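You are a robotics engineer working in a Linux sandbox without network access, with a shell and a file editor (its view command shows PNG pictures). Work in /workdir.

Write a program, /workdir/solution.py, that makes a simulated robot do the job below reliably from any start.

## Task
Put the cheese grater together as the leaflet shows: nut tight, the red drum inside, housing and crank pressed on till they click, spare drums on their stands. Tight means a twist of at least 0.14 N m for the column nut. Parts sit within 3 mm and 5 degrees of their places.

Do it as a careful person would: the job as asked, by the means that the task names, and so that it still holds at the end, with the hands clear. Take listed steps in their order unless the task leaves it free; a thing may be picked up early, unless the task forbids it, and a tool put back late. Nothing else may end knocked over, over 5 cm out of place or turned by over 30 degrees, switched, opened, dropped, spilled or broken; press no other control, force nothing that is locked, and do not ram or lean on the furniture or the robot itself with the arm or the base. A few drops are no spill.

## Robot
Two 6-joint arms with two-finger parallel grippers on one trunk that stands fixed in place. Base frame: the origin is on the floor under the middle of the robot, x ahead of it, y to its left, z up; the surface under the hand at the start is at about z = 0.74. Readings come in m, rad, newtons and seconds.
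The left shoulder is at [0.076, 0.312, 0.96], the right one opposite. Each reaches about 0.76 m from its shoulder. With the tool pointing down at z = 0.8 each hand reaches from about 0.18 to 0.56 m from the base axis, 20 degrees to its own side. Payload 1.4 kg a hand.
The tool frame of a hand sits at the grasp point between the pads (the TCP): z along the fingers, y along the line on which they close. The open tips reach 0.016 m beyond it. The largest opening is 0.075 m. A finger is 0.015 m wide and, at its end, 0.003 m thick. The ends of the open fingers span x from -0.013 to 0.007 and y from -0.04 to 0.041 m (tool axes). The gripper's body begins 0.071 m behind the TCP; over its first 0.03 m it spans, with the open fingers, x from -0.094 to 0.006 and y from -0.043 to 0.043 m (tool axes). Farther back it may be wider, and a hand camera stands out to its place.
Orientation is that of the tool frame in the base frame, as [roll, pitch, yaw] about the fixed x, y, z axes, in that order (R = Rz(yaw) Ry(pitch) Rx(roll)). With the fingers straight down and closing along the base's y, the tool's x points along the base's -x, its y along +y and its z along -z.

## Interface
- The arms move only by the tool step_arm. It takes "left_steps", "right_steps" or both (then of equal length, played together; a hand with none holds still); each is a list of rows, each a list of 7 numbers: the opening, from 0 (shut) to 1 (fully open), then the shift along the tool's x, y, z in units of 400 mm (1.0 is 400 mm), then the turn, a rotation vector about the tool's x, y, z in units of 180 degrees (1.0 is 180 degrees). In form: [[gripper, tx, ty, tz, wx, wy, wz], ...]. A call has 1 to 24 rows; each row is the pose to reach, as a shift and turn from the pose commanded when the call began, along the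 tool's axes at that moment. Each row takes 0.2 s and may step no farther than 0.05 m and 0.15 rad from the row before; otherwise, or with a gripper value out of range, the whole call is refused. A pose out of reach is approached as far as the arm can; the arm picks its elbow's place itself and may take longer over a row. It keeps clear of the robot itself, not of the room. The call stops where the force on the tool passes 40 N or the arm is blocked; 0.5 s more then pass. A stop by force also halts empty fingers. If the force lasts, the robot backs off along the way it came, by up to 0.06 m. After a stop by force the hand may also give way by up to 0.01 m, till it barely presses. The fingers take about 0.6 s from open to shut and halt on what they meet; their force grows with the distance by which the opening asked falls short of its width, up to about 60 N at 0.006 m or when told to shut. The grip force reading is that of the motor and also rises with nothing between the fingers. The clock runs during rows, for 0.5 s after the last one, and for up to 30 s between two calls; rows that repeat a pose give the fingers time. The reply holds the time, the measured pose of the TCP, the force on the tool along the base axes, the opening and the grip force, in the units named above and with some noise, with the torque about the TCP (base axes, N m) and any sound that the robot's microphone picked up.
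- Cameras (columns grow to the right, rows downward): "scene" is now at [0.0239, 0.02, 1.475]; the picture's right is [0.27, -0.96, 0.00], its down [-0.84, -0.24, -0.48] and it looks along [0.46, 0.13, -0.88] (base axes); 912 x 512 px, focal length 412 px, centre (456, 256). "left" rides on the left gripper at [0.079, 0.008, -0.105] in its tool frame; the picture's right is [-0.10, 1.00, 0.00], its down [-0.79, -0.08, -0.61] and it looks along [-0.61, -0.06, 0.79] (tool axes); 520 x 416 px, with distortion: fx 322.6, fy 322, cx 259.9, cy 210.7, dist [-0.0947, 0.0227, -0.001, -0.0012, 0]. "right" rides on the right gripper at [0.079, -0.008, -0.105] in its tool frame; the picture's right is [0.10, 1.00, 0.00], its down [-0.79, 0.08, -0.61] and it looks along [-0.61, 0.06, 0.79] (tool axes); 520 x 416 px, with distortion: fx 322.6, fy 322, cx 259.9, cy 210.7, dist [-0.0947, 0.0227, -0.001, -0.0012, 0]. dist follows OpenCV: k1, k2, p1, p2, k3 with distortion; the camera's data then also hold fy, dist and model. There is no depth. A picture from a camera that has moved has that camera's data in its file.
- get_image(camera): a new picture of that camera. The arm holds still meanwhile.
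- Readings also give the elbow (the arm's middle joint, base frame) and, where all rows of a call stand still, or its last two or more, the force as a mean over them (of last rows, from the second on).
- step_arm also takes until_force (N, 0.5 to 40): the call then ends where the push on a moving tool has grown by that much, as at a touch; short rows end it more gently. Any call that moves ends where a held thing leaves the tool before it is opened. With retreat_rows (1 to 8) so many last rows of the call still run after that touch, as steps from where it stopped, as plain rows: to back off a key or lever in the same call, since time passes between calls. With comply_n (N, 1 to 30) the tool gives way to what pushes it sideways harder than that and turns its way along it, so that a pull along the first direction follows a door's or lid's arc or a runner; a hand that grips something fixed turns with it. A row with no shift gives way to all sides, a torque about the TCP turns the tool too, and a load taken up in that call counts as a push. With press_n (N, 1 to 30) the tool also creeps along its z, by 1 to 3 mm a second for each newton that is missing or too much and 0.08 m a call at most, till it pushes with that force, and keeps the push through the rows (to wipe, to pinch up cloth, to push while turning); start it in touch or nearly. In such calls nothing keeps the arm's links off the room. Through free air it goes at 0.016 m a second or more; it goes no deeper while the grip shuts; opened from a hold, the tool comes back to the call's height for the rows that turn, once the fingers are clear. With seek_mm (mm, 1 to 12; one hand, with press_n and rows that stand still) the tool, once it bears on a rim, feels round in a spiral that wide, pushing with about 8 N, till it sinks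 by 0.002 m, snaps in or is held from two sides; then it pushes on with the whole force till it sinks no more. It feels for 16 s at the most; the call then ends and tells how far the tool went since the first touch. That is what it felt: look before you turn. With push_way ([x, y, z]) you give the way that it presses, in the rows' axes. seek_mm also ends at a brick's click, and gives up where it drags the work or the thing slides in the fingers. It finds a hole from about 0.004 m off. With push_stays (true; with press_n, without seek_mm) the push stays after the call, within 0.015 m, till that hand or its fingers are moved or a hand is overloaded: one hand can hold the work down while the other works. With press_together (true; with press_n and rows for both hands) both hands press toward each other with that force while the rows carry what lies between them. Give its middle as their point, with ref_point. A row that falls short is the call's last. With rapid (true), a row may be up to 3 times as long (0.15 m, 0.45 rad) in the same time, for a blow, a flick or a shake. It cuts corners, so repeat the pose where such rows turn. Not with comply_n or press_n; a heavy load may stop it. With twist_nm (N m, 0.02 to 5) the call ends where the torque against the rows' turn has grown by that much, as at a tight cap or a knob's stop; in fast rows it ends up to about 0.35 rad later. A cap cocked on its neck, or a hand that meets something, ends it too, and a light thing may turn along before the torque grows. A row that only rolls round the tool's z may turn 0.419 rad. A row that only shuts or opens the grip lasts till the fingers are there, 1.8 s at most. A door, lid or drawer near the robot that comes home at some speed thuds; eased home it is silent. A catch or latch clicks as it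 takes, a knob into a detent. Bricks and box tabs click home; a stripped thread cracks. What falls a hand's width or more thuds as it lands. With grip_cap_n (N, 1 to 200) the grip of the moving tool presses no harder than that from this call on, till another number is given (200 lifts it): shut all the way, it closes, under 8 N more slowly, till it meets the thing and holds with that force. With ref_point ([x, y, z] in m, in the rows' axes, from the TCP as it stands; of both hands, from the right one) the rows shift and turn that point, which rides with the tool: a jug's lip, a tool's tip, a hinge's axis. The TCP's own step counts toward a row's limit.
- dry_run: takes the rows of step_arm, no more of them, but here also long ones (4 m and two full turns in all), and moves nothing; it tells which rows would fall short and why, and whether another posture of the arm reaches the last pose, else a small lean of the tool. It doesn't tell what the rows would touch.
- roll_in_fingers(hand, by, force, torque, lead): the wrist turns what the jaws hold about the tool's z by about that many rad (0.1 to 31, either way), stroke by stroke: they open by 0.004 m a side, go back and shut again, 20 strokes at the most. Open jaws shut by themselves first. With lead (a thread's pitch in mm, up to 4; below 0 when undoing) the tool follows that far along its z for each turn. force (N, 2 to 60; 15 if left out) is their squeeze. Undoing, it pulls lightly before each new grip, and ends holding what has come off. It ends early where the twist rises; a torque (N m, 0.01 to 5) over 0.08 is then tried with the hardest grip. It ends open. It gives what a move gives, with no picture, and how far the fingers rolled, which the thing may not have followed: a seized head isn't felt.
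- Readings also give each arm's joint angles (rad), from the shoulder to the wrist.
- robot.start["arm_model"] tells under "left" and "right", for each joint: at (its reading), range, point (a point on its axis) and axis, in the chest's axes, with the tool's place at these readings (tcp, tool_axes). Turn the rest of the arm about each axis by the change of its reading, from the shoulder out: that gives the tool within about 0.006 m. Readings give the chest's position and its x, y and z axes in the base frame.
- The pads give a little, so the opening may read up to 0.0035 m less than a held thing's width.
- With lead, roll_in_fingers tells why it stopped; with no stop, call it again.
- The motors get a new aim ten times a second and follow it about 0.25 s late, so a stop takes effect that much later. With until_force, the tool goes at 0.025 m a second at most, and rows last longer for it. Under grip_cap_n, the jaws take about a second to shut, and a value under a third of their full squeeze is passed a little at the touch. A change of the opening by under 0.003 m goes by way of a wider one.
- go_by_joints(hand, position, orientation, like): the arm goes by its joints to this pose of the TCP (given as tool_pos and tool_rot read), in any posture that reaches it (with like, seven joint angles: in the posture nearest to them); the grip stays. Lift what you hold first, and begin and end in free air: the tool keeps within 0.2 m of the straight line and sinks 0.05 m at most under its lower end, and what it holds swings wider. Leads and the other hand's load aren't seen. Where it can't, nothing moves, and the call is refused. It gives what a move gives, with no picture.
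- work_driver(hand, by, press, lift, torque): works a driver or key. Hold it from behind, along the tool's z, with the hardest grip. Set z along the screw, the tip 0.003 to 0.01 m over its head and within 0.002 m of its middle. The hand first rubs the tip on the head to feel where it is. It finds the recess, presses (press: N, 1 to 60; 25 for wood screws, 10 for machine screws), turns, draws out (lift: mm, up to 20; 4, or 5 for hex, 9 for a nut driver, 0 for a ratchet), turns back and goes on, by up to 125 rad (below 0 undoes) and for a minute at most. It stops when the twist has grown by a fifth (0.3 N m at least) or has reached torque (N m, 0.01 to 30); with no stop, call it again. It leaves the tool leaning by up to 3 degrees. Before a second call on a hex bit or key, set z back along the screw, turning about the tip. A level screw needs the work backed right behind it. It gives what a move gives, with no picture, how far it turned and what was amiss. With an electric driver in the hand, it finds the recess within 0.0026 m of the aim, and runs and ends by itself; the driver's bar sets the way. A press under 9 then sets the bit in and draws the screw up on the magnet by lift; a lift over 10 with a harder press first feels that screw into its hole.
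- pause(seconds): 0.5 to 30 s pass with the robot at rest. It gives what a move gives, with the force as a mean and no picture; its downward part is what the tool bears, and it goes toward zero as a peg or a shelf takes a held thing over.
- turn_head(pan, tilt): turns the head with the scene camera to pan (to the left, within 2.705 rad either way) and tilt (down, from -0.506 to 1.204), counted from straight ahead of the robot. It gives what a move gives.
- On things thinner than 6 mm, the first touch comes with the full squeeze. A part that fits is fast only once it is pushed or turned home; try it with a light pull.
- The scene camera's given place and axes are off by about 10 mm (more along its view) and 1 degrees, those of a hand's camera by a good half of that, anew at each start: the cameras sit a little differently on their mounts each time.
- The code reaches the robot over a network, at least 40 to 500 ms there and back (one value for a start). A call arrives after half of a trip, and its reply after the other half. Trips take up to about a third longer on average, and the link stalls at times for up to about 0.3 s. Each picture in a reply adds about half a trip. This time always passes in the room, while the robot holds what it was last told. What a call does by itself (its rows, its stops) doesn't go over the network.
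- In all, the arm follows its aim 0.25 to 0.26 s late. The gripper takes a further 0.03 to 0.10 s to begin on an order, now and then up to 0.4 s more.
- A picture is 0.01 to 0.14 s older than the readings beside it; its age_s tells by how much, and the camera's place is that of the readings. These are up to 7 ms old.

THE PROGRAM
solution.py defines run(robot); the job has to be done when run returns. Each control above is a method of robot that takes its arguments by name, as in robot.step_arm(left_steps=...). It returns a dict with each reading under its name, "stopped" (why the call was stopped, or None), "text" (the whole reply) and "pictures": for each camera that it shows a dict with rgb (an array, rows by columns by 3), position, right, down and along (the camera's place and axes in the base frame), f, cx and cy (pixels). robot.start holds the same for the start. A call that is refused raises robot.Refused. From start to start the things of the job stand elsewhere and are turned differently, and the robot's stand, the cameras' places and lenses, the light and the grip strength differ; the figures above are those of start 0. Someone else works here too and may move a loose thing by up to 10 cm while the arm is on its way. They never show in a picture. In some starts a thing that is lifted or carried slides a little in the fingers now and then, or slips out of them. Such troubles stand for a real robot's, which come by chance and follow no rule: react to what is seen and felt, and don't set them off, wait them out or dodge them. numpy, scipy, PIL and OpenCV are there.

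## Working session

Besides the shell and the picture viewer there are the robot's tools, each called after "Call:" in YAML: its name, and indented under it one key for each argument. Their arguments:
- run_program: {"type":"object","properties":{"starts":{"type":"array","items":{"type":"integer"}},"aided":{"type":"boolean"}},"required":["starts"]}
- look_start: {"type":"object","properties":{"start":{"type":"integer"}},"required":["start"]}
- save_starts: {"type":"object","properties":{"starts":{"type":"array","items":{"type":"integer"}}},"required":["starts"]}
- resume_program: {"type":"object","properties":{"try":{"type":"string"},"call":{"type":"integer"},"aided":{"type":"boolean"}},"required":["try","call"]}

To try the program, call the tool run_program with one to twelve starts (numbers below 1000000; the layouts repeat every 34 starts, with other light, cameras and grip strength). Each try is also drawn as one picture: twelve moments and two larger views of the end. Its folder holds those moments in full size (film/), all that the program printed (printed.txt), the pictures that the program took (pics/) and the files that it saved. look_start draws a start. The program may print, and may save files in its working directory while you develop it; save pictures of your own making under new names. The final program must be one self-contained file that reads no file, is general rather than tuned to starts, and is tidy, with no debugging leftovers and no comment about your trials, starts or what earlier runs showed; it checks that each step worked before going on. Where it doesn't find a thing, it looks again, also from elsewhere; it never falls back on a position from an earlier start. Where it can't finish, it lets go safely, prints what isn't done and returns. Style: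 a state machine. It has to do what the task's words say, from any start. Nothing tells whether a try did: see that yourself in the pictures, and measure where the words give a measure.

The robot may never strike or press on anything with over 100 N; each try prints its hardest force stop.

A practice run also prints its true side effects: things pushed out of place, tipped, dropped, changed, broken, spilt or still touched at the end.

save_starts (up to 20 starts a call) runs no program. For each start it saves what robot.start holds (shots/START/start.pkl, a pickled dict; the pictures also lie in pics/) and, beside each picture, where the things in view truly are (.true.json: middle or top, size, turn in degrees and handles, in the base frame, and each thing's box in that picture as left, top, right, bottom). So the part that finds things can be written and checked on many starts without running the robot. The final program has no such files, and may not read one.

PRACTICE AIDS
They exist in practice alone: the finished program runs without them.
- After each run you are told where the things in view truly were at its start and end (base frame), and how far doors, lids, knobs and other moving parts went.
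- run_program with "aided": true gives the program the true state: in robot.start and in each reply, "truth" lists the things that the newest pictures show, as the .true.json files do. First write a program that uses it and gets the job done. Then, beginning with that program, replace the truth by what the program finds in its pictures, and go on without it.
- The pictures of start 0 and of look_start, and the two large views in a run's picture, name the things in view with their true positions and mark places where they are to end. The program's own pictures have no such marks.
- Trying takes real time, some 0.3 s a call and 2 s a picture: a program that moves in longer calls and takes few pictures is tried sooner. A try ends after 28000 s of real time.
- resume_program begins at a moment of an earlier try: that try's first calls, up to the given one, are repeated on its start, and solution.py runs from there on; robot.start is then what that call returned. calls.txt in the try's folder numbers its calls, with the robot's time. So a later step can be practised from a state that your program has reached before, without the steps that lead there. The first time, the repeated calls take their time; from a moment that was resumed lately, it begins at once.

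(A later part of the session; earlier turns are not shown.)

```bash
cd /workdir; cat src/i_plan.py src/j_move.py
```

```text
# ----------------------------------------------------------------------------
# Planning: clearances, grasps, paths and places to look from
# ----------------------------------------------------------------------------

REST = np.array([-0.7, -0.15, 1.65, 1.3, np.pi / 2, 0])
PARKED = np.array([-1.75, 0.1, 1.76, 1.2, np.pi / 2, 0])
SPARE, NUT_OPENING = 22 * MM, 39 * MM


class Obstacles:
    """The table and a set of solids and balls, to measure clearances against."""

    FAR = 0.04

    def __init__(self, placed, balls=None, table=TABLE):
        self.solids = [(solid, inv(T @ solid.T)) for kind, T in placed for solid in kind.solids]
        self.balls, self.table = balls, table

    @classmethod
    def around(cls, world, arm, skip=(), other_arm=True):
        """All that an arm has to keep clear of, but for what it holds and some things to skip."""
        other = world.other(arm)
        placed = [(t.kind, t.T) for t in world.things if t not in skip and t is not arm.load]
        balls = other.beads(other.tool.T[None], other.q[None], other.width) if other_arm else None
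        return cls(placed + [(DECK, arm.tool.stand)], balls)

    def clearance(self, middles, radii=0.0):
        """For each of a stack of sets of balls, the smallest gap to anything, up to FAR."""
        gaps = np.minimum((middles[..., 2] - radii).min(1) - self.table, self.FAR)
        centre = middles.mean(1)
        extent = (np.linalg.norm(middles - centre[:, None], axis=2) + radii).max(1)
        for solid, back in self.solids:
            near = np.flatnonzero(solid.distance(apply(back, centre)) - extent < gaps)
            if len(near):
                gaps[near] = np.minimum(gaps[near], (solid.distance(apply(back, middles[near])) - radii).min(1))
        if self.balls is not None:
            others, sizes = self.balls[0][0], self.balls[1]
            few = (sizes > 0.01) | (np.arange(len(sizes)) % 5 == 0)
            for ball, size in zip(others[few], np.maximum(sizes[few], 0.012)):
                near = np.flatnonzero(np.linalg.norm(centre - ball, axis=1) - extent - size < gaps)
                if len(near):
                    apart = np.linalg.norm(middles[near] - ball, axis=2) - radii - size
                    gaps[near] = np.minimum(gaps[near], apart.min(1))
        return gaps


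def opening_for(width):
    return np.minimum(width + np.minimum(width + 5 * MM, SPARE), OPEN)


class Grasps:
    """Ways in which the hand can hold a shape; grasps that its symmetry makes alike share a family."""

    def __init__(self, rows):
        self.G, self.widths, self.costs, self.firm, self.family = map(np.array, zip(*rows))
        self.families = self.family.max() + 1

    @classmethod
    def of(cls, kind):
        rows, families, itself = [], {}, Obstacles([(kind, np.eye(4))], table=-1)
        for grip in kind.grips:
            middles, radii = hand_beads([grip.width, grip.width + 8 * MM])
            for heading, lean, flip in product(grip.headings, range(0, 181, kind.lean_step), (0, 1)):
                G = grip.hand(heading, lean, flip)
                alike = (grip, lean, flip, heading % (360 // kind.fold) if kind.fold else 0)
                shut, closing = itself.clearance(apply(G, middles), np.where(radii > 0.01, radii, 0))
                if shut > -0.6 * MM and closing > 3 * MM:
                    rows.append((G, grip.width, grip.cost, grip.firm, families.setdefault(alike, len(families))))
        return cls(rows)

    @classmethod
    def on_rim(cls):
        """Poses in which the half-open fingers bear on the rim of a drum's open end."""
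        grip, rows = Grip((0, 0, 0), ANY, 26, 3), []
        for heading, lean, flip in product(grip.headings, range(100, 181, 10), (0, 1)):
            G = grip.hand(heading, lean, flip)
            beads = apply(G, hand_beads(opening_for(grip.width))[0][0])
            foremost = beads[np.linalg.norm(beads[:, :2], axis=1) < 30 * MM, 2].max()
            rows.append((shifted(G, -foremost * EZ), grip.width, (180 - lean) / 60, True, 0))
        return cls(rows)

    @classmethod
    def held(cls, arm):
        fold = arm.load.kind.fold or 72
        turns = [pose(R=rot(EZ * 2 * np.pi * k / fold)) for k in range(fold)]
        return cls([(turn @ inv(arm.load.local), arm.width, 0.0, True, 0) for turn in turns])


GRASPS = {kind: Grasps.of(kind) for kind in {step.kind for step in KIT.values()}}


def way_out(T):
    """The direction in which a hand leaves a grasp: back and up, in the plane of its fingers."""
    y, z = T[..., :3, 1], T[..., :3, 2]
    return unit(0.8 * (EZ - y * y[..., 2:]) - z)


class Station:
    """A pose at which a part is taken or left, with what each grasp costs there for each arm."""

    def __init__(self, part, T, lift=0.04 * EZ, seat=False):
        self.part, self.T, self.lift, self.seat = part, T, lift, seat
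        self.grasps, self.costs = GRASPS[part.kind], {}

    def assess(self, arm, obstacles, wanted=None, slack=0):
        """Fills in the costs of the grasps of the wanted families, and gives each family's least."""
        grasps = self.grasps
        allowed = grasps.firm & (arm.hand in KIT[self.part.name].hands) | (not self.seat)
        i = np.flatnonzero(allowed if wanted is None else allowed & wanted[grasps.family])
        T = self.T @ grasps.G[i]
        cost = grasps.costs[i] + 1.2 * np.arccos(np.clip(-T[:, 2, 2], -1, 1)) ** 2
        itself = Obstacles([(self.part.kind, self.T)], table=-1)
        checks = [(0, 0, True), (0, 1, False), (0.05, 0, True), (0.025, 0, True), (0, 0, False)]
        for out, lifted, _ in checks[:3]:
            room = arm.solve(shifted(T, out * way_out(T) + lifted * self.lift))[1]
            i, T, cost = (a[room > 0.06 - 0.05 * slack] for a in (i, T, cost + 0.6 * ramp(room, 0.3, 0.06) ** 2))
        for out, lifted, is_open in checks:
            if not len(i):
                break
            there = shifted(T, out * way_out(T) + lifted * self.lift)
            widths = opening_for(grasps.widths[i]) if is_open else grasps.widths[i]
            beads = arm.beads(there, arm.solve(there)[0], widths)
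            clear = obstacles.clearance(*beads)
            cost = cost + 0.35 * ramp(clear, 0.012, 0) ** 2
            if out:
                clear = np.minimum(clear, itself.clearance(*beads) + 2 * MM)
            i, T, cost = (a[clear > -2 * MM * slack] for a in (i, T, cost))
        self.costs[arm] = np.full(len(grasps.G), np.inf)
        self.costs[arm][i] = cost
        least = np.full(grasps.families, np.inf)
        np.minimum.at(least, grasps.family[i], cost)
        return least

    def best(self, arm, family):
        return int(np.argmin(np.where(self.grasps.family == family, self.costs[arm], np.inf)))


class Transfer:
    """One carry: the arm, its grasp in the part's axes, and the station where the part is left."""

    def __init__(self, arm, family, origin, target, cost):
        i = origin.best(arm, family)
        self.arm, self.grasp, self.width = arm, origin.grasps.G[i], origin.grasps.widths[i]
        self.family, self.target, self.cost = family, target, cost


class Planner:
    """Chooses grasps, stopovers, paths and viewpoints."""

    STOPOVER_COST = 3.0

    def __init__(self, world):
        self.world = world
        self.rng = np.random.default_rng(0)

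    def free_spots(self, part, count=6):
        """Well-spread places on the board with room for a part."""
        world = self.world
        inset = part.kind.mesh.radius * 0.75
        x, y = np.arange(-0.43 + inset, 0.43 - inset, 0.015), np.arange(-0.165 + inset, 0.14 - inset, 0.012)
        spots = apply(world.board.T, np.stack(np.meshgrid(x, y, 0.02), -1).reshape(-1, 3))
        others = Obstacles([(t.kind, t.T) for t in world.things if t not in (part, world.board)], table=-1)
        others.FAR = 0.2
        room = np.minimum(others.clearance(spots[:, None]), world.bare(spots)) - inset
        merit = np.where(room > 0.004, np.minimum(room, 0.04) - 0.3 * np.abs(spots[:, 0] - 0.38), -np.inf)
        chosen = []
        while len(chosen) < count and np.isfinite(merit.max()):
            chosen.append(spots[merit.argmax()])
            merit[np.linalg.norm(spots - chosen[-1], axis=1) < 0.09] = -np.inf
        return chosen

    def stopovers(self, part, any_way_up):
        """Stations on the board at which a part can be put down."""
        others = Obstacles([(t.kind, t.T) for t in self.world.things if t is not part])
        ways = [R for R in part.kind.ways_to_lie(30) if any_way_up or R[2] @ part.kind.rests[0][2] > 0.99]
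        poses = [part.kind.laid(R, spot, TABLE + 12 * MM) for spot in self.free_spots(part) for R in ways]
        return [Station(part, T) for T in poses if others.clearance(apply(T, part.kind.hull)[None] + 6 * MM * EZ) > 4 * MM]

    def seats(self, part):
        """The stations at which a part is let go of when it has been fitted."""
        world, step = self.world, KIT[part.name]
        way = world.way(part)
        T = shifted(world.home(part), -step.short * way)
        rolls = world.shaft_turn + np.arange(30, 360, 60) * DEG if part.kind is CRANK else [0]
        return [Station(part, T @ pose(R=rot(EZ * roll)), (step.short - step.stroke - step.hover) * way, True)
                for roll in rolls]

    def placing(self, arm, stations):
        """The best pose at which an arm can leave its load, held as it is, at one of some stations."""
        obstacles, grasps = Obstacles.around(self.world, arm, other_arm=False), Grasps.held(arm)
        for station in stations:
            station.grasps = grasps
        costs = [station.assess(arm, obstacles, slack=1)[0] for station in stations]
        if not np.isfinite(costs).any():
            return None
        station = stations[np.argmin(costs)]
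        return station.T @ grasps.G[station.best(arm, 0)] @ arm.load.local

    def bearing(self, arm, drum):
        """The best pose, in a drum's axes, in which a hand can push it home."""
        station = Station(drum, drum.T, -0.02 * drum.T[:3, 2])
        station.grasps = Grasps.on_rim()
        least = station.assess(arm, Obstacles.around(self.world, arm, [drum]), slack=1)[0]
        return station.grasps.G[station.best(arm, 0)] if np.isfinite(least) else None

    def transfer(self, part, shunned=()):
        """The first carry on the cheapest way to one of a part's seats, with stopovers if need be."""
        arms, families = self.world.arms, GRASPS[part.kind].families
        obstacles = [Obstacles.around(self.world, arm, [part], other_arm=False) for arm in arms]

        def assess(stations, wanted=None):
            masks = [None, None] if wanted is None else wanted.reshape(2, -1)
            return np.array([np.concatenate([s.assess(*entry) for entry in zip(arms, obstacles, masks)])
                             for s in stations]).reshape(len(stations), 2 * families)

        def cheapest(stations, costs):
            if not np.isfinite(costs).any():
                return None
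            k, way = np.unravel_index(costs.argmin(), costs.shape)
            return Transfer(arms[way // families], way % families, origin, stations[k], costs.min())

        origin, seats = Station(part, part.T), self.seats(part)
        take, leave = assess([origin])[0], assess(seats)
        for arm, family in shunned:
            take[arms.index(arm) * families + family] += 1.5
        best = cheapest(seats, take + leave)
        if best is not None and best.cost < take.min() + leave.min() + self.STOPOVER_COST:
            return best
        leave = leave.min(0)
        for thorough in (False, True):
            stops = self.stopovers(part, thorough)
            at = assess(stops, None if thorough else np.isfinite(take) | np.isfinite(leave))
            onward = (at + leave).min(1, initial=np.inf) + self.STOPOVER_COST
            for _ in range(2 * thorough):
                relay = (at + onward[:, None]).min(0, initial=np.inf)
                onward = np.minimum(onward, (at + relay).min(1, initial=np.inf) + self.STOPOVER_COST)
            via = cheapest(stops, take + at + onward[:, None])
            if via is not None or best is not None:
                return min(filter(None, (best, via)), key=lambda t: t.cost)
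        return None

    def stroke(self, nut):
        """The arm, and its hand's poses in the base's axes, that turn the nut farthest in one grip."""
        world, best = self.world, (0, None, None)
        for arm, lean in product(world.arms, np.arange(-50, 56, 2.5)):
            G = pose(12.5 * MM * EZ, rot(EY * (180 - lean) * DEG)) @ pose([1 * MM, 0, -10 * MM])
            poses = np.array([world.seat(nut) @ pose(R=rot(-EZ * turn * DEG)) @ G for turn in range(0, 480, 4)])
            q, room = arm.solve(world.base.T @ poses)
            free = room > 0.03
            if free.any():
                beads = arm.beads(world.base.T @ poses[free], q[free], NUT_OPENING)
                free[free] = Obstacles.around(world, arm, [nut], other_arm=False).clearance(*beads) > -1.5 * MM
            for first, last in np.flatnonzero(np.diff(np.r_[False, free, False])).reshape(-1, 2):
                spare = max(last - first - 28, 0) // 2
                merit = min(last - first, 28) - 1 - 0.03 * abs(lean)
                best = max(best, (merit, arm, poses[first + spare:last - spare]), key=lambda entry: entry[0])
        return best[1:]

    def gaps(self, arm, obstacles, q, width):
        """Clearance of an arm and its load in each of some postures."""
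        T = np.array([arm.tool.stand @ arm.chain.forward(row + arm.tool.terms[0]) for row in q])
        gaps = obstacles.clearance(*arm.beads(T, q, width))
        if arm.load is not None:
            gaps = np.minimum(gaps, obstacles.clearance(apply(T @ arm.load.local, arm.load.kind.hull)))
        return gaps

    def path(self, arm, goal, width):
        """Postures that lead to the goal's through free air, with as wide a margin as can be had, or None."""
        ways = (self.way(arm, goal, width, margin * MM, wild)
                for margin, wild in ((22, False), (13, False), (13, True), (6, True)))
        return next(filter(None, ways), None)

    def way(self, arm, goal, width, margin, wild):
        obstacles, start = Obstacles.around(self.world, arm), arm.q
        ends = self.gaps(arm, obstacles, np.array([start, goal]), width)
        A, B = arm.tool.T, arm.tool.place(goal)

        def length(a, b):
            return norm((b - a) * [0.4, 0.4, 0.3, 0.25, 0.17, 0.12])

        def free(a, b):
            q = np.linspace(a, b, 2 + int(length(a, b) / 0.018))
            want = np.minimum(margin, (ends + 7 * margin * np.array([(length(start, r), length(r, goal)) for r in q])).min(1))
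            return all((self.gaps(arm, obstacles, q[k::3], width) > want[k::3] - 1.5 * MM).all() for k in range(min(3, len(q))))

        def exits(T, q):
            moves = [h * EZ + back * unit(arm.chain.points[1] - T[:3, 3]) for h, back in
                     ((0.04, 0), (0.09, 0), (0.03, 0.06), (0.1, 0.08), (0.16, 0.03), (0.2, 0.12), (0.05, 0.15))]
            moves += [d * way_out(T) for d in (0.05, 0.11)] + [d * EY + 0.03 * EZ for d in (-0.08, 0.08)]
            if wild:
                moves = self.rng.normal(0, 0.08, (25, 3)) + 0.07 * EZ
            near = arm.solve(np.array([shifted(T, d) for d in moves]))[0]
            near = np.clip(near, arm.chain.low + 0.05, arm.chain.high - 0.05)
            return [row for row in near if row[2] + arm.chain.crook > 0.3 and free(q, row)]

        if free(start, goal):
            return [goal]
        routes = list(product([start] + exits(A, start), [goal] + exits(B, goal)))
        routes += [(a, np.r_[(a[0] + b[0]) / 2, REST[1:3], (a[3:] + b[3:]) / 2], b) for a, b in routes]
        routes.sort(key=lambda r: sum(length(a, b) for a, b in zip([start, *r], [*r, goal])))
        for route in routes[:250]:
            if all(free(a, b) for a, b in zip(route, route[1:])):
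                return [*route, goal]
        return None

    def viewpoints(self, arm, point, far=0.2, prefer=None, subject=()):
        """Postures, best first, from which an arm's camera has a clear view of a point."""
        n = 2500
        heading, dip = self.rng.uniform(-np.pi, np.pi, n), self.rng.uniform(5, 85, n) * DEG
        sight = np.column_stack([np.cos(dip) * np.cos(heading), np.cos(dip) * np.sin(heading), -np.sin(dip)])
        y = unit(np.cross(sight, self.rng.normal(size=(n, 3))))
        distance = far * self.rng.uniform(0.85, 1.7, n)
        T = np.tile(np.eye(4), (n, 1, 1))
        T[:, :3] = np.stack([np.cross(y, sight), y, sight, point - distance[:, None] * sight], 2)
        T = T @ pose(R=rot(-EX * 0.27)) @ inv(arm.camera.local)
        q, room = arm.solve(T)
        cost = 1.5 * distance / far + 0.5 * np.linalg.norm(q - (arm.q + REST) / 2, axis=1) + (prefer(sight) if prefer else 0)
        i = np.flatnonzero(room > 0.1)
        i = i[np.argsort(cost[i])][:500]
        if not len(i):
            return []
        i = i[Obstacles.around(self.world, arm).clearance(*arm.beads(T[i], q[i], OPEN)) > 0.025]
        if not len(i):
            return []
        line = point - (np.linspace(0.15, 0.9, 14)[:, None] * distance[i, None, None]) * sight[i, None]
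        hidden = ramp(Obstacles.around(self.world, arm, subject).clearance(line), 0.012, -0.003)
        return q[i[np.argsort(cost[i] + 3 * hidden)]]


# ----------------------------------------------------------------------------
# Moving the arms
# ----------------------------------------------------------------------------

class Mishap(Exception):
    """A step did not work."""


class Slip(Mishap):
    """A call ended because what the fingers held did not follow them."""


def line(A, B, step):
    """Poses from A, which is left out, to B."""
    d = gap(A, B)
    count = 1 + int(max(norm(d[:3]), 0.15 * norm(d[3:])) / step)
    return [nudged(A, d * k / count) for k in range(1, count + 1)]


class Driver:
    """Moves the arms by their joint angles, allowing for the joints' friction and softness.

    `latched` tells that a catch has been heard to take and has not let go since.
    """

    STIFFNESS = np.array([80, 80, 80, 10, 10, 10])
    FRICTION, FRICTION_PER_LOAD = np.array([0.25, 0.2, 0.25, 0.04, 0.04, 0.04]), 0.066
    LEARNING = np.array([0.15, 0.35, 0.35, 0.2, 0.15, 0.1])
    PART_WEIGHT = 0.5

    def __init__(self, robot, world, planner):
        self.robot, self.world, self.planner = robot, world, planner
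        self.latched = False

    def call(self, control, **arguments):
        try:
            reply = getattr(self.robot, control)(**arguments)
        except self.robot.Refused as refusal:
            raise Mishap(f"{control} was refused: {refusal}") from None
        for arm in self.world.arms:
            arm.read(reply)
        for sound in re.findall(r"\b(snap|click|pop)", reply["text"]):
            self.latched = sound != "pop"
        return reply

    def aim_for(self, arm, q, lead, push=0.0):
        """The command that brings the joints to q when they move in the directions of lead."""
        friction = self.FRICTION + self.FRICTION_PER_LOAD * np.abs(arm.tool.factors(q)[1])
        force = push + self.PART_WEIGHT * EZ * (arm.load is not None)
        torque = lead * friction + arm.chain.jacobian(q)[:3].T @ force
        return q + torque / self.STIFFNESS + ((1 - lead) * arm.drag[0] + (1 + lead) * arm.drag[1]) / 2

    def anchor(self, arm):
        """Gives an arm a known commanded pose, where it stands, for later rows to count from."""
        if arm.anchored:
            return
        aim = self.aim_for(arm, arm.q, 0)
        T = arm.chain.forward(aim)
        self.call("go_by_joints", hand=arm.hand, position=T[:3, 3].tolist(),
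                  orientation=Rotation.from_matrix(T[:3, :3]).as_euler("xyz").tolist(),
                  like=np.insert(aim, 2, 0).tolist())
        arm.aim, arm.anchored = aim, True

    @staticmethod
    def rows_needed(arm, a, b):
        """The length of a move between two postures, in rows."""
        T = [arm.chain.forward(q) for q in np.linspace(a, b, 2 + int(norm(b - a) / 0.1))]
        steps = np.array([gap(A, B) for A, B in zip(T, T[1:])]).reshape(-1, 2, 3)
        return len(steps) * (np.linalg.norm(steps, axis=2) / [0.047, 0.14]).max()

    def play(self, routes, **options):
        """Commands each arm through its postures, with as many rows between them as they need."""
        for arm in routes:
            self.anchor(arm)
        rows = {arm: [q for a, b in zip([arm.aim, *route], route)
                      for q in np.linspace(a, b, 2 + int(self.rows_needed(arm, a, b)))[1:]]
                for arm, route in routes.items()}
        count = max(map(len, rows.values()))
        for first in range(0, count, 24):
            chunks = {arm: (qs + qs[-1:] * count)[first:min(first + 24, count)] for arm, qs in rows.items()}
            steps = {}
            for arm, chunk in chunks.items():
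                moves = inv(arm.chain.forward(arm.aim)) @ [arm.chain.forward(q) for q in chunk]
                steps[arm.hand + "_steps"] = [np.r_[arm.opening / OPEN, D[:3, 3] / 0.4, rotvec(D) / np.pi].tolist()
                                              for D in moves]
            reply = self.call("step_arm", **steps, **options)
            short = "out of reach" in reply["text"]
            for arm, chunk in chunks.items():
                arm.aim, arm.anchored = chunk[-1], not (short or reply["stopped"])
            if reply["stopped"]:
                raise (Slip if "left the tool" in reply["stopped"] else Mishap)(reply["stopped"])
            if short and (first + 24 < count or any(norm(arm.aim - arm.q) > 0.2 for arm in chunks)):
                raise Mishap("a pose was out of reach")

    def travel(self, arm, goal, opening=None):
        """Takes an arm to a posture through free air."""
        self.anchor(arm)
        route = self.planner.path(arm, goal, max(arm.width, opening or 0))
        if route is None:
            raise Mishap(f"the {arm.hand} arm has no free way")
        last = goal - [q for q in (arm.q + 1e-6, *route) if norm(q - goal) > 0][-1]
        arm.lead = np.tanh(last / 0.005)
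        aim, row = self.aim_for(arm, goal, arm.lead), last / max(self.rows_needed(arm, goal - last, goal), 1)
        arm.opening = arm.opening if opening is None else opening
        self.play({arm: [q for q in route if norm(q - goal) > 0] + [aim - 0.6 * row, aim - 0.15 * row, aim]})
        self.learn_drag(arm, goal, 0.4)

    def rest(self, arm):
        if min(norm(arm.q - REST), norm(arm.q - PARKED)) > 0.2:
            self.travel(arm, REST)

    def park(self):
        """Swings both arms out of the head's sight."""
        if self.world.base.known:
            for arm in sorted(self.world.arms, key=lambda arm: self.planner.path(arm, REST, arm.width) is None):
                self.rest(arm)
        self.play({arm: [PARKED] for arm in self.world.arms})

    def learn_drag(self, arm, goal, trust=1.0):
        """Learns from a free move how much more or less than expected each joint trails."""
        ways = np.maximum([-arm.lead, arm.lead], 0)
        arm.drag = arm.drag + ways * trust * self.LEARNING * (np.clip(goal - arm.q, -0.015, 0.015) - 0.1 * arm.drag)

    def aims(self, arm, poses, push=0.0):
        """Commands that take the hand through true poses, in each of which it is to exert a force."""
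        route, q = [], arm.q
        for T, force in zip(poses, np.broadcast_to(push, (len(poses), 3))):
            target = arm.tool.joints_for(T)
            arm.lead = np.clip(arm.lead + (target - q) / 0.002, -1, 1)
            route.append(self.aim_for(arm, target, arm.lead, force))
            q = target
        return route

    def glide(self, arm, poses, push=0.0):
        self.play({arm: self.aims(arm, poses, push)})

    def relax(self, arm):
        """Takes the push off a hand that bears on something."""
        arm.lead = 0 * arm.lead
        self.play({arm: list(np.linspace(arm.aim, self.aim_for(arm, arm.q, 0), 4)[1:])})

    def settle(self, arm, T, tolerance=1.5 * MM, step=15 * MM):
        """Takes the hand straight to a true pose in free air, and corrects it until it is there."""
        for _ in range(3):
            miss = gap(arm.tool.T, T)
            if max(norm(miss[:3]), 0.06 * norm(miss[3:])) < tolerance:
                break
            self.glide(arm, line(arm.tool.T, T, step))
            self.learn_drag(arm, arm.tool.joints_for(T))

    def grip(self, arm, opening, squeeze=200, then=(), push=0.0):
        """Opens or shuts the fingers, and then takes the hand through some true poses."""
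        self.anchor(arm)
        arm.opening = opening
        self.play({arm: [arm.aim] + self.aims(arm, then, push)}, grip_cap_n=squeeze)
```

```bash
cd /workdir; cat src/k_eyes.py src/l_skill.py
```

```text
# ----------------------------------------------------------------------------
# Looking
# ----------------------------------------------------------------------------

class Eyes:
    """Takes pictures, moving the head or a hand to do so, and learns from them."""

    def __init__(self, robot, world, planner, driver):
        self.robot, self.world, self.planner, self.driver = robot, world, planner, driver
        self.head_moved = True

    def turn_head(self, pan, tilt):
        self.driver.call("turn_head", pan=pan, tilt=tilt)
        self.head_moved = True

    def look(self, camera):
        """A new view, with the camera placed by the fixed things in it."""
        world = self.world
        picture = self.robot.get_image(camera=camera.name)["pictures"][camera.name]
        if camera is world.head and self.head_moved:
            world.aim_head(picture)
            self.head_moved = False
        view = world.view(camera, picture)
        if world.base.known:
            world.track(view, world.base, [9 * SLIDE], world.base.T)
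            world.track(view, world.board)
            world.balance(view)
            for part in world.parts.values():
                if part.seated:
                    world.track(view, part)
        return view

    def look_at(self, arm, point, far=0.2, prefer=None, subject=()):
        """Takes an arm's camera to where it sees a point, and looks; None if there is no such place."""
        for q in self.planner.viewpoints(arm, point, far, prefer, subject)[:4]:
            if self.planner.path(arm, q, OPEN) is not None:
                self.driver.travel(arm, q, OPEN)
                return self.look(arm.camera)
        return None

    def look_again(self, arm, part):
        """Looks at a part from another side than the arm's camera is on."""
        last = unit(part.middle - arm.camera.T[:3, 3])
        return self.look_at(arm, part.middle, 0.2, lambda sight: 6 * np.abs(sight @ last - 0.5), [part, self.world.support(part)])

    def all_in_place(self):
        """Whether the head sees the base and the loose parts, as far as they are in sight, where they were."""
        world, view = self.world, self.look(self.world.head)
        return all([world.track(view, thing) is not False for thing in (world.base, *world.loose) if thing.known])

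    def take_stock(self, view):
        """Checks the loose parts in a view, and searches it for those that are not where they were."""
        world = self.world
        for part in [part for part in world.loose if not part.known or world.track(view, part) is False]:
            if not (part.known and world.find(view, part, part.middle, 0.12)) and view.camera is world.head:
                part.known = False
            if not part.known:
                world.find(view, part)

    def sweep(self, wanted, first=()):
        """Looks at some points, and then along the table, with the hands for as long as a wanted part is missing."""
        spots = [(x, -0.03, 0.03) for x in (0.15, 0.36, 0.0, -0.15, -0.36, -0.52, 0.52)]
        for point in [*first, *apply(self.world.board.T, spots)]:
            if all(part.known for part in wanted):
                return
            view = self.look_at(self.nearer_arm(point), point, 0.3, lambda sight: 4 * np.abs(sight[:, 2] + 0.85))
            if view is not None:
                self.take_stock(view)

    def read_shaft(self):
        """Looks at the red drum's shaft from two sides to see how its hexagon is turned."""
        world, votes = self.world, 0
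        drum, (left, right) = world.parts["red drum"], world.arms
        self.driver.rest(left)
        for side in (-EZ, unit(EX - 0.5 * EZ)):
            wanted = unit(0.7 * side - drum.T[:3, 2])
            view = self.look_at(right, apply(drum.T, SHAFT.mesh.middle), 0.13,
                                lambda sight: 8 * np.linalg.norm(sight - wanted, axis=1), [drum, world.support(drum)])
            votes += 0 if view is None else world.shaft_vote(view)
        world.shaft_turn = np.angle(votes) / 6

    def nearer_arm(self, point):
        """The arm that is nearer to a point; the other one makes way."""
        arm = min(self.world.arms, key=lambda arm: norm(arm.chain.points[0] - point))
        self.driver.rest(self.world.other(arm))
        return arm

    def calibrate(self, arm):
        """Looks at the base from several sides, which tells where the hand and its camera truly are."""
        base, inward = self.world.base, -np.sign(arm.chain.points[0, 1])
        for far, heading, dip in ((0.3, 40, 60), (0.22, 10, 40), (0.2, 85, 45), (0.18, 45, 75)):
            wanted = rot(EZ * inward * heading * DEG) @ rot(EY * dip * DEG) @ EX
            self.look_at(arm, base.middle, far, lambda sight: 6 * np.linalg.norm(sight - wanted, axis=1), [base])


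# ----------------------------------------------------------------------------
# Handling the parts
# ----------------------------------------------------------------------------

class Fitter:
    """Picks parts up, carries them and fits them."""

    def __init__(self, world, planner, driver, eyes):
        self.world, self.planner, self.driver, self.eyes = world, planner, driver, eyes

    def approach(self, part, transfer):
        """Brings the open hand before its grasp. True if the part still lies there."""
        arm, T = transfer.arm, part.T @ transfer.grasp
        self.driver.travel(arm, arm.tool.joints_for(shifted(T, 0.05 * way_out(T))), opening_for(transfer.width))
        part.loosen(spread(1, 1), pose(part.middle))
        seen = self.world.track(self.eyes.look(arm.camera), part, [SHOVE], pose(part.middle))
        moved = gap(T, part.T @ transfer.grasp)
        return seen and norm(moved[:3]) < 8 * MM and norm(moved[3:]) < 8 * DEG

    def grasp(self, part, transfer):
        arm, T = transfer.arm, part.T @ transfer.grasp
        self.driver.settle(arm, T, 2 * MM)
        self.driver.grip(arm, 0.0)
        if not max(transfer.width - 6.5 * MM, 0.4 * transfer.width) < arm.width < transfer.width + 3.5 * MM:
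            raise Mishap(f"the fingers closed to {arm.width / MM:.0f} mm on the {part.name}")
        self.take_in_hand(arm, part, transfer.grasp)

    def lift(self, arm):
        self.driver.glide(arm, line(arm.tool.T, shifted(arm.tool.T, 0.04 * EZ), 12 * MM))
        self.see_load(arm)

    def take_in_hand(self, arm, part, grasp):
        """Lets a part ride on the hand, centred and squared by the pads."""
        arm.load, arm.load_width = part, arm.width
        part.ride_on(arm.tool)
        part.loosen(spread(np.array([1, 3, 1]), np.array([2, 1.5, 3])), arm.tool.T)
        J = carry(-part.local[:3, 3]) @ self.world.belief.rows(part.slot)
        H = np.linalg.inv(spread(np.array([20, 0.4, 20]), np.array([0.6, 20, 1.5])))
        self.world.belief.learn(J, H, H @ gap(part.local @ grasp, np.eye(4)))

    def see_load(self, arm, view=None):
        """Checks that a part is still in the hand, and sees how it sits there."""
        part = arm.load
        if not arm.holding:
            raise Mishap(f"the {part.name} slipped out of the fingers")
        slips = [spread(slip * np.array([1, 0.1, 1]), slip * np.array([0.1, 1.2, 0.1])) for slip in (0.5, 3, 8)]
        part.loosen(slips[0], arm.tool.T)
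        if self.world.track(view or self.eyes.look(arm.camera), part, slips[1:], arm.tool.T) is False:
            raise Mishap(f"the {part.name} is not seen in the hand")

    def let_go(self, arm):
        """Opens the fingers and draws the hand back."""
        if arm.load is not None:
            arm.load.ride_on(None)
            arm.load.loosen(spread(1.5, 1.5), pose(arm.load.middle))
            arm.load = None
        self.driver.grip(arm, float(opening_for(arm.width)))
        self.back_off(arm)

    def back_off(self, arm):
        self.driver.glide(arm, line(arm.tool.T, shifted(arm.tool.T, 0.045 * way_out(arm.tool.T)), 12 * MM))

    def set_down(self, arm, station=None):
        """Puts a part down on the board, at a station if it can be left there, or else wherever it can."""
        part, planner = arm.load, self.planner
        T = planner.placing(arm, [station]) if station else None
        for any_way_up in (False, True):
            T = planner.placing(arm, planner.stopovers(part, any_way_up)) if T is None else T
        if T is None:
            raise Mishap(f"there is no place to put the {part.name} down")
        self.driver.travel(arm, arm.tool.joints_for(shifted(T, 0.03 * EZ) @ inv(part.local)))
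        self.see_load(arm)
        self.driver.settle(arm, shifted(T, 4 * MM * EZ) @ inv(part.local), 2 * MM)
        self.driver.glide(arm, line(arm.tool.T, shifted(T, -2 * MM * EZ) @ inv(part.local), 3 * MM))
        self.let_go(arm)


class Prop:
    """A hand whose fingertips bear on the rim of the drum in the housing."""

    OPENING, LIGHT = 48 * MM, 1.5

    def __init__(self, fitter, arm):
        self.fitter, self.driver, self.world, self.arm = fitter, fitter.driver, fitter.world, arm
        self.drum = self.world.parts["red drum"]
        self.bearing = fitter.planner.bearing(arm, self.drum)
        if self.bearing is None:
            raise Mishap(f"the {arm.hand} hand has no room behind the drum")

    def hand_at(self, away):
        return self.drum.T @ shifted(self.bearing, -away * EZ)

    def bring(self):
        self.driver.travel(self.arm, self.arm.tool.joints_for(self.hand_at(20 * MM)), self.OPENING)
        self.world.track(self.fitter.eyes.look(self.arm.camera), self.drum)
        self.driver.settle(self.arm, self.hand_at(6 * MM), 2 * MM, 5 * MM)

    def aims(self, forces):
        """Commands that push the drum towards its seat with each of some forces in turn."""
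        way = self.drum.T[:3, 2]
        short = gap(self.drum.T, self.world.home(self.drum))[:3] @ way
        return self.driver.aims(self.arm, [self.hand_at(-short)] * len(forces), np.outer(forces, way))

    def push(self, force):
        self.driver.play({self.arm: list(np.linspace(self.arm.aim, self.aims([force])[0], 8)[1:])})

    def leave(self):
        self.driver.glide(self.arm, line(self.arm.tool.T, self.hand_at(25 * MM), 8 * MM))


class Joint:
    """A part in a hand on its way into its seat."""

    MOST_DABS = 18

    def __init__(self, fitter, arm, goal):
        self.fitter, self.driver, self.world, self.arm, self.part = fitter, fitter.driver, fitter.world, arm, arm.load
        self.step, self.support = KIT[self.part.name], self.world.support(self.part)
        self.way, self.goal = self.world.way(self.part), inv(self.support.T) @ goal

    def hand_at(self, height, aside=0.0):
        """The pose of the hand that has the part so far short of its seat."""
        return shifted(self.support.T @ self.goal, aside - height * self.way) @ inv(self.part.local)

    def height(self):
        """How far the part is short of its seat."""
        return gap(self.part.T, self.support.T @ self.goal)[:3] @ self.way

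    def aside(self, misses):
        """A place on a spiral across the way in."""
        return 0.55 * MM * np.sqrt(max(misses - 2, 0)) * frame_z(self.way) @ rot(EZ * 2.4 * misses) @ EX

    def near(self):
        return norm(gap(self.part.T, self.support.T @ self.goal)[:3]) < self.step.stroke + self.step.hover

    def entered(self):
        """Whether the part is so far in that it stays there by itself."""
        return self.driver.latched or self.world.engaged(self.part) and self.height() < 0.4 * self.step.stroke + self.step.short

    def withdraw(self):
        self.driver.relax(self.arm)
        way = (self.height() - self.step.stroke - self.step.hover) * self.way
        self.driver.glide(self.arm, line(self.arm.tool.T, shifted(self.arm.tool.T, way), 5 * MM))

    def bring(self):
        """Carries the part to the start of its way in. False if it has turned in the fingers meanwhile."""
        T = self.hand_at(self.step.stroke + self.step.hover)
        self.driver.travel(self.arm, self.arm.tool.joints_for(T))
        self.fitter.see_load(self.arm)
        return norm(gap(T, self.hand_at(0))[3:]) < 4 * DEG

    def watch(self):
        """Has the other hand's camera look at the joint from another side than this hand's does."""
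        point = (self.support.T @ self.goal)[:3, 3] - self.step.stroke * self.way
        own = unit(np.cross(point - self.arm.camera.T[:3, 3], self.way))
        view = self.fitter.eyes.look_at(self.world.other(self.arm), point, 0.2,
                                        lambda sight: -4 * np.abs(sight @ own), [self.support, self.part])
        if view is not None:
            self.world.track(view, self.part)

    def advance(self, height, aside=0.0):
        start = self.height()
        heights = np.r_[np.linspace(start, height, 2 + int(abs(height - start) / (3 * MM))), height]
        self.driver.glide(self.arm, [self.hand_at(h, aside) for h in heights])
        self.world.base.loosen(0.1 * SLIDE, self.world.base.T)

    def insert(self):
        """Feeds the part in by short dabs; where it is held up, it is dabbed around that place."""
        step = self.step
        level, end, misses = min(step.stroke, self.height() + 3 * MM), step.short + step.catch + 2.2 * MM, 0
        while level > end:
            if misses > self.MOST_DABS:
                raise Mishap(f"the {self.part.name} does not go in")
            aside = self.aside(misses)
            if level == step.stroke:
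                self.driver.settle(self.arm, self.hand_at(level + 4 * MM, aside), step=5 * MM)
            elif misses:
                self.advance(level + 4 * MM, aside)
            if misses % 2 == 0 and (misses or level == step.stroke):
                self.fitter.see_load(self.arm)
            if misses % 6 == 2:
                self.watch()
            self.advance(max(level - 12 * MM, step.short - 4 * MM), aside)
            height = self.height()
            level, misses = (height, 0) if height < max(level - 5 * MM, end) else (level, misses + 1)

    def aims(self, forces, rolls=0.0):
        """Commands that push the part along its way with each of some forces, and roll it about that way."""
        T, axle = self.hand_at(self.height()), (self.support.T @ self.goal)[:3, 3]
        poses = [turned(T, roll * self.way, axle) for roll in np.broadcast_to(rolls, len(forces))]
        return {self.arm: self.driver.aims(self.arm, poses, np.outer(forces, self.way))}

    def push(self, forces, rolls=0.0):
        self.driver.play(self.aims(np.array(forces, float), rolls))

    def press(self):
        """Presses the part on, harder and harder, till it clicks; if it stays silent, a light pull tries it."""
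        for force in range(6, 25, 4):
            self.push([force - 3, force - 1, force])
            if self.driver.latched:
                break
        self.push([force / 2, 0])
        if not self.driver.latched:
            self.push([-1.5, -3, -3])
            self.driver.latched = self.height() < 4 * MM
        self.driver.relax(self.arm)
        if not self.driver.latched:
            raise Mishap(f"the {self.part.name} does not click")

    def fit(self):
        self.insert()
        if self.step.catch:
            self.press()
        self.fitter.let_go(self.arm)


class CrankJoint(Joint):
    """The crank on its way onto the shaft, while the other hand keeps the drum from giving way."""

    MOST_DABS, ON = 12, 6.5 * MM

    def __init__(self, fitter, arm, goal):
        super().__init__(fitter, arm, goal)
        self.prop = None

    def aims(self, forces, rolls=0.0):
        return {**super().aims(forces, rolls), self.prop.arm: self.prop.aims(forces.clip(0) + Prop.LIGHT)}

    def leeway(self, most):
        """How far, up to some angle, the hand has room to roll the crank about the shaft."""
        arm, rolls = self.arm, np.linspace(0, most, 9)
        axle = (self.support.T @ self.goal)[:3, 3]
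        T = np.array([turned(self.hand_at(5 * MM), roll * self.way, axle) for roll in rolls[1:]])
        q, room = arm.solve(T)
        clear = Obstacles.around(self.world, arm).clearance(*arm.beads(T, q, arm.width))
        return rolls[np.cumprod((room > 0.02) & (clear > -2 * MM)).sum()]

    def worm_on(self, most):
        """Rocks the crank on the end of the shaft till the hexagons mate. True if they do."""
        roll = 0.0
        self.push([1, 2, 3, 3])
        for way in (1, -1):
            if self.height() > self.ON:
                last, roll = roll, self.leeway(way * most)
                rolls = np.linspace(last, roll, 2 + int(abs(roll - last) / (3 * DEG)))
                self.push(np.full(len(rolls), 3), rolls)
        if self.height() <= self.ON:
            self.goal = self.goal @ pose(R=rot(-EZ * roll))
        return self.height() <= self.ON

    def insert(self):
        for misses in range(self.MOST_DABS):
            if self.height() > self.ON:
                self.driver.settle(self.arm, self.hand_at(self.step.stroke + 5 * MM, self.aside(misses)), step=5 * MM)
                self.fitter.see_load(self.arm)
                self.advance(self.step.stroke - 3 * MM, self.aside(misses))
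            if self.worm_on((12 + 18 * (misses % 2)) * DEG):
                return
            self.push([1.5, 0])
        raise Mishap("the crank does not go on")

    def fit(self):
        self.prop = Prop(self.fitter, self.world.other(self.arm))
        self.prop.bring()
        self.prop.push(Prop.LIGHT)
        super().fit()
        self.prop.leave()


class Wrench:
    """A hand that turns the nut in strokes. Its squeeze is such that it slips once the nut is tight."""

    SQUEEZE, TIGHT, MOST_TURNS = 34, 0.22, 10

    def __init__(self, fitter, nut):
        self.fitter, self.driver, self.world, self.nut = fitter, fitter.driver, fitter.world, nut
        self.arm, self.poses = fitter.planner.stroke(nut)
        if self.arm is None:
            raise Mishap("no hand has room to turn the nut")

    def path(self):
        count = len(self.poses)
        return self.world.base.T @ self.poses[np.r_[0:count - 1:2, count - 1]]

    def height(self):
        """Looks how far the nut is above its seat."""
        world, base, nut = self.world, self.world.base, self.nut
        base.loosen(0.3 * SLIDE, base.T)
        nut.put(base, shifted(world.seat(nut), 3 * MM * EZ), spread(np.array([0.3, 0.3, 4]), 0.3))
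        if not world.track(self.fitter.eyes.look(self.arm.camera), nut):
            nut.ride_on(None)
            raise Mishap("the nut is not seen on its stud")
        return nut.local[2, 3] - world.seat(nut)[2, 3]

    def twist(self):
        """The torque on the nut, from how far the joints trail their command."""
        arm, driver = self.arm, self.driver
        torques = driver.STIFFNESS * (arm.aim - driver.aim_for(arm, arm.q, arm.lead))
        J = carry(self.nut.middle - arm.tool.T[:3, 3]) @ arm.chain.jacobian(arm.q)
        usual, noise = np.diag([2, 2, 3, 0.12, 0.12, 1]) ** 2, np.diag([0.15, 0.4, 0.4, 0.03, 0.03, 0.02]) ** 2
        return -(usual @ J @ np.linalg.solve(J.T @ usual @ J + noise, torques))[5]

    def stroke(self, rows=None):
        """Grips, turns, opens and turns back. Gives the torque at the end of the turn."""
        arm, driver, path = self.arm, self.driver, self.path()[:rows]
        try:
            driver.grip(arm, 0.0, self.SQUEEZE, path[1:], -1.0 * EZ)
            twist = self.twist()
        except Slip:
            twist = self.TIGHT
        driver.grip(arm, NUT_OPENING, then=path[-2::-1])
        driver.learn_drag(arm, arm.tool.joints_for(path[0]), 0.5)
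        return twist

    def tighten(self):
        arm, driver, half = self.arm, self.driver, len(self.path()) // 2
        driver.rest(self.world.other(arm))
        T = self.path()[half]
        driver.travel(arm, arm.tool.joints_for(shifted(T, 0.035 * way_out(T))), NUT_OPENING)
        height = self.height()
        driver.settle(arm, self.path()[half], 2 * MM)
        driver.glide(arm, self.path()[half::-1])
        per_turn = 2 * np.pi / norm(gap(self.poses[0], self.poses[-1])[3:])
        for count in range(1, int(self.MOST_TURNS * per_turn)):
            firm = self.stroke() >= self.TIGHT
            if firm or count % int(per_turn) == 0:
                height = self.height()
            if firm and height < 1.5 * MM and np.median([self.stroke(5) for _ in range(3)]) >= self.TIGHT:
                return
        raise Mishap(f"the nut does not get tight and stands {height / MM:.0f} mm above its seat")
```

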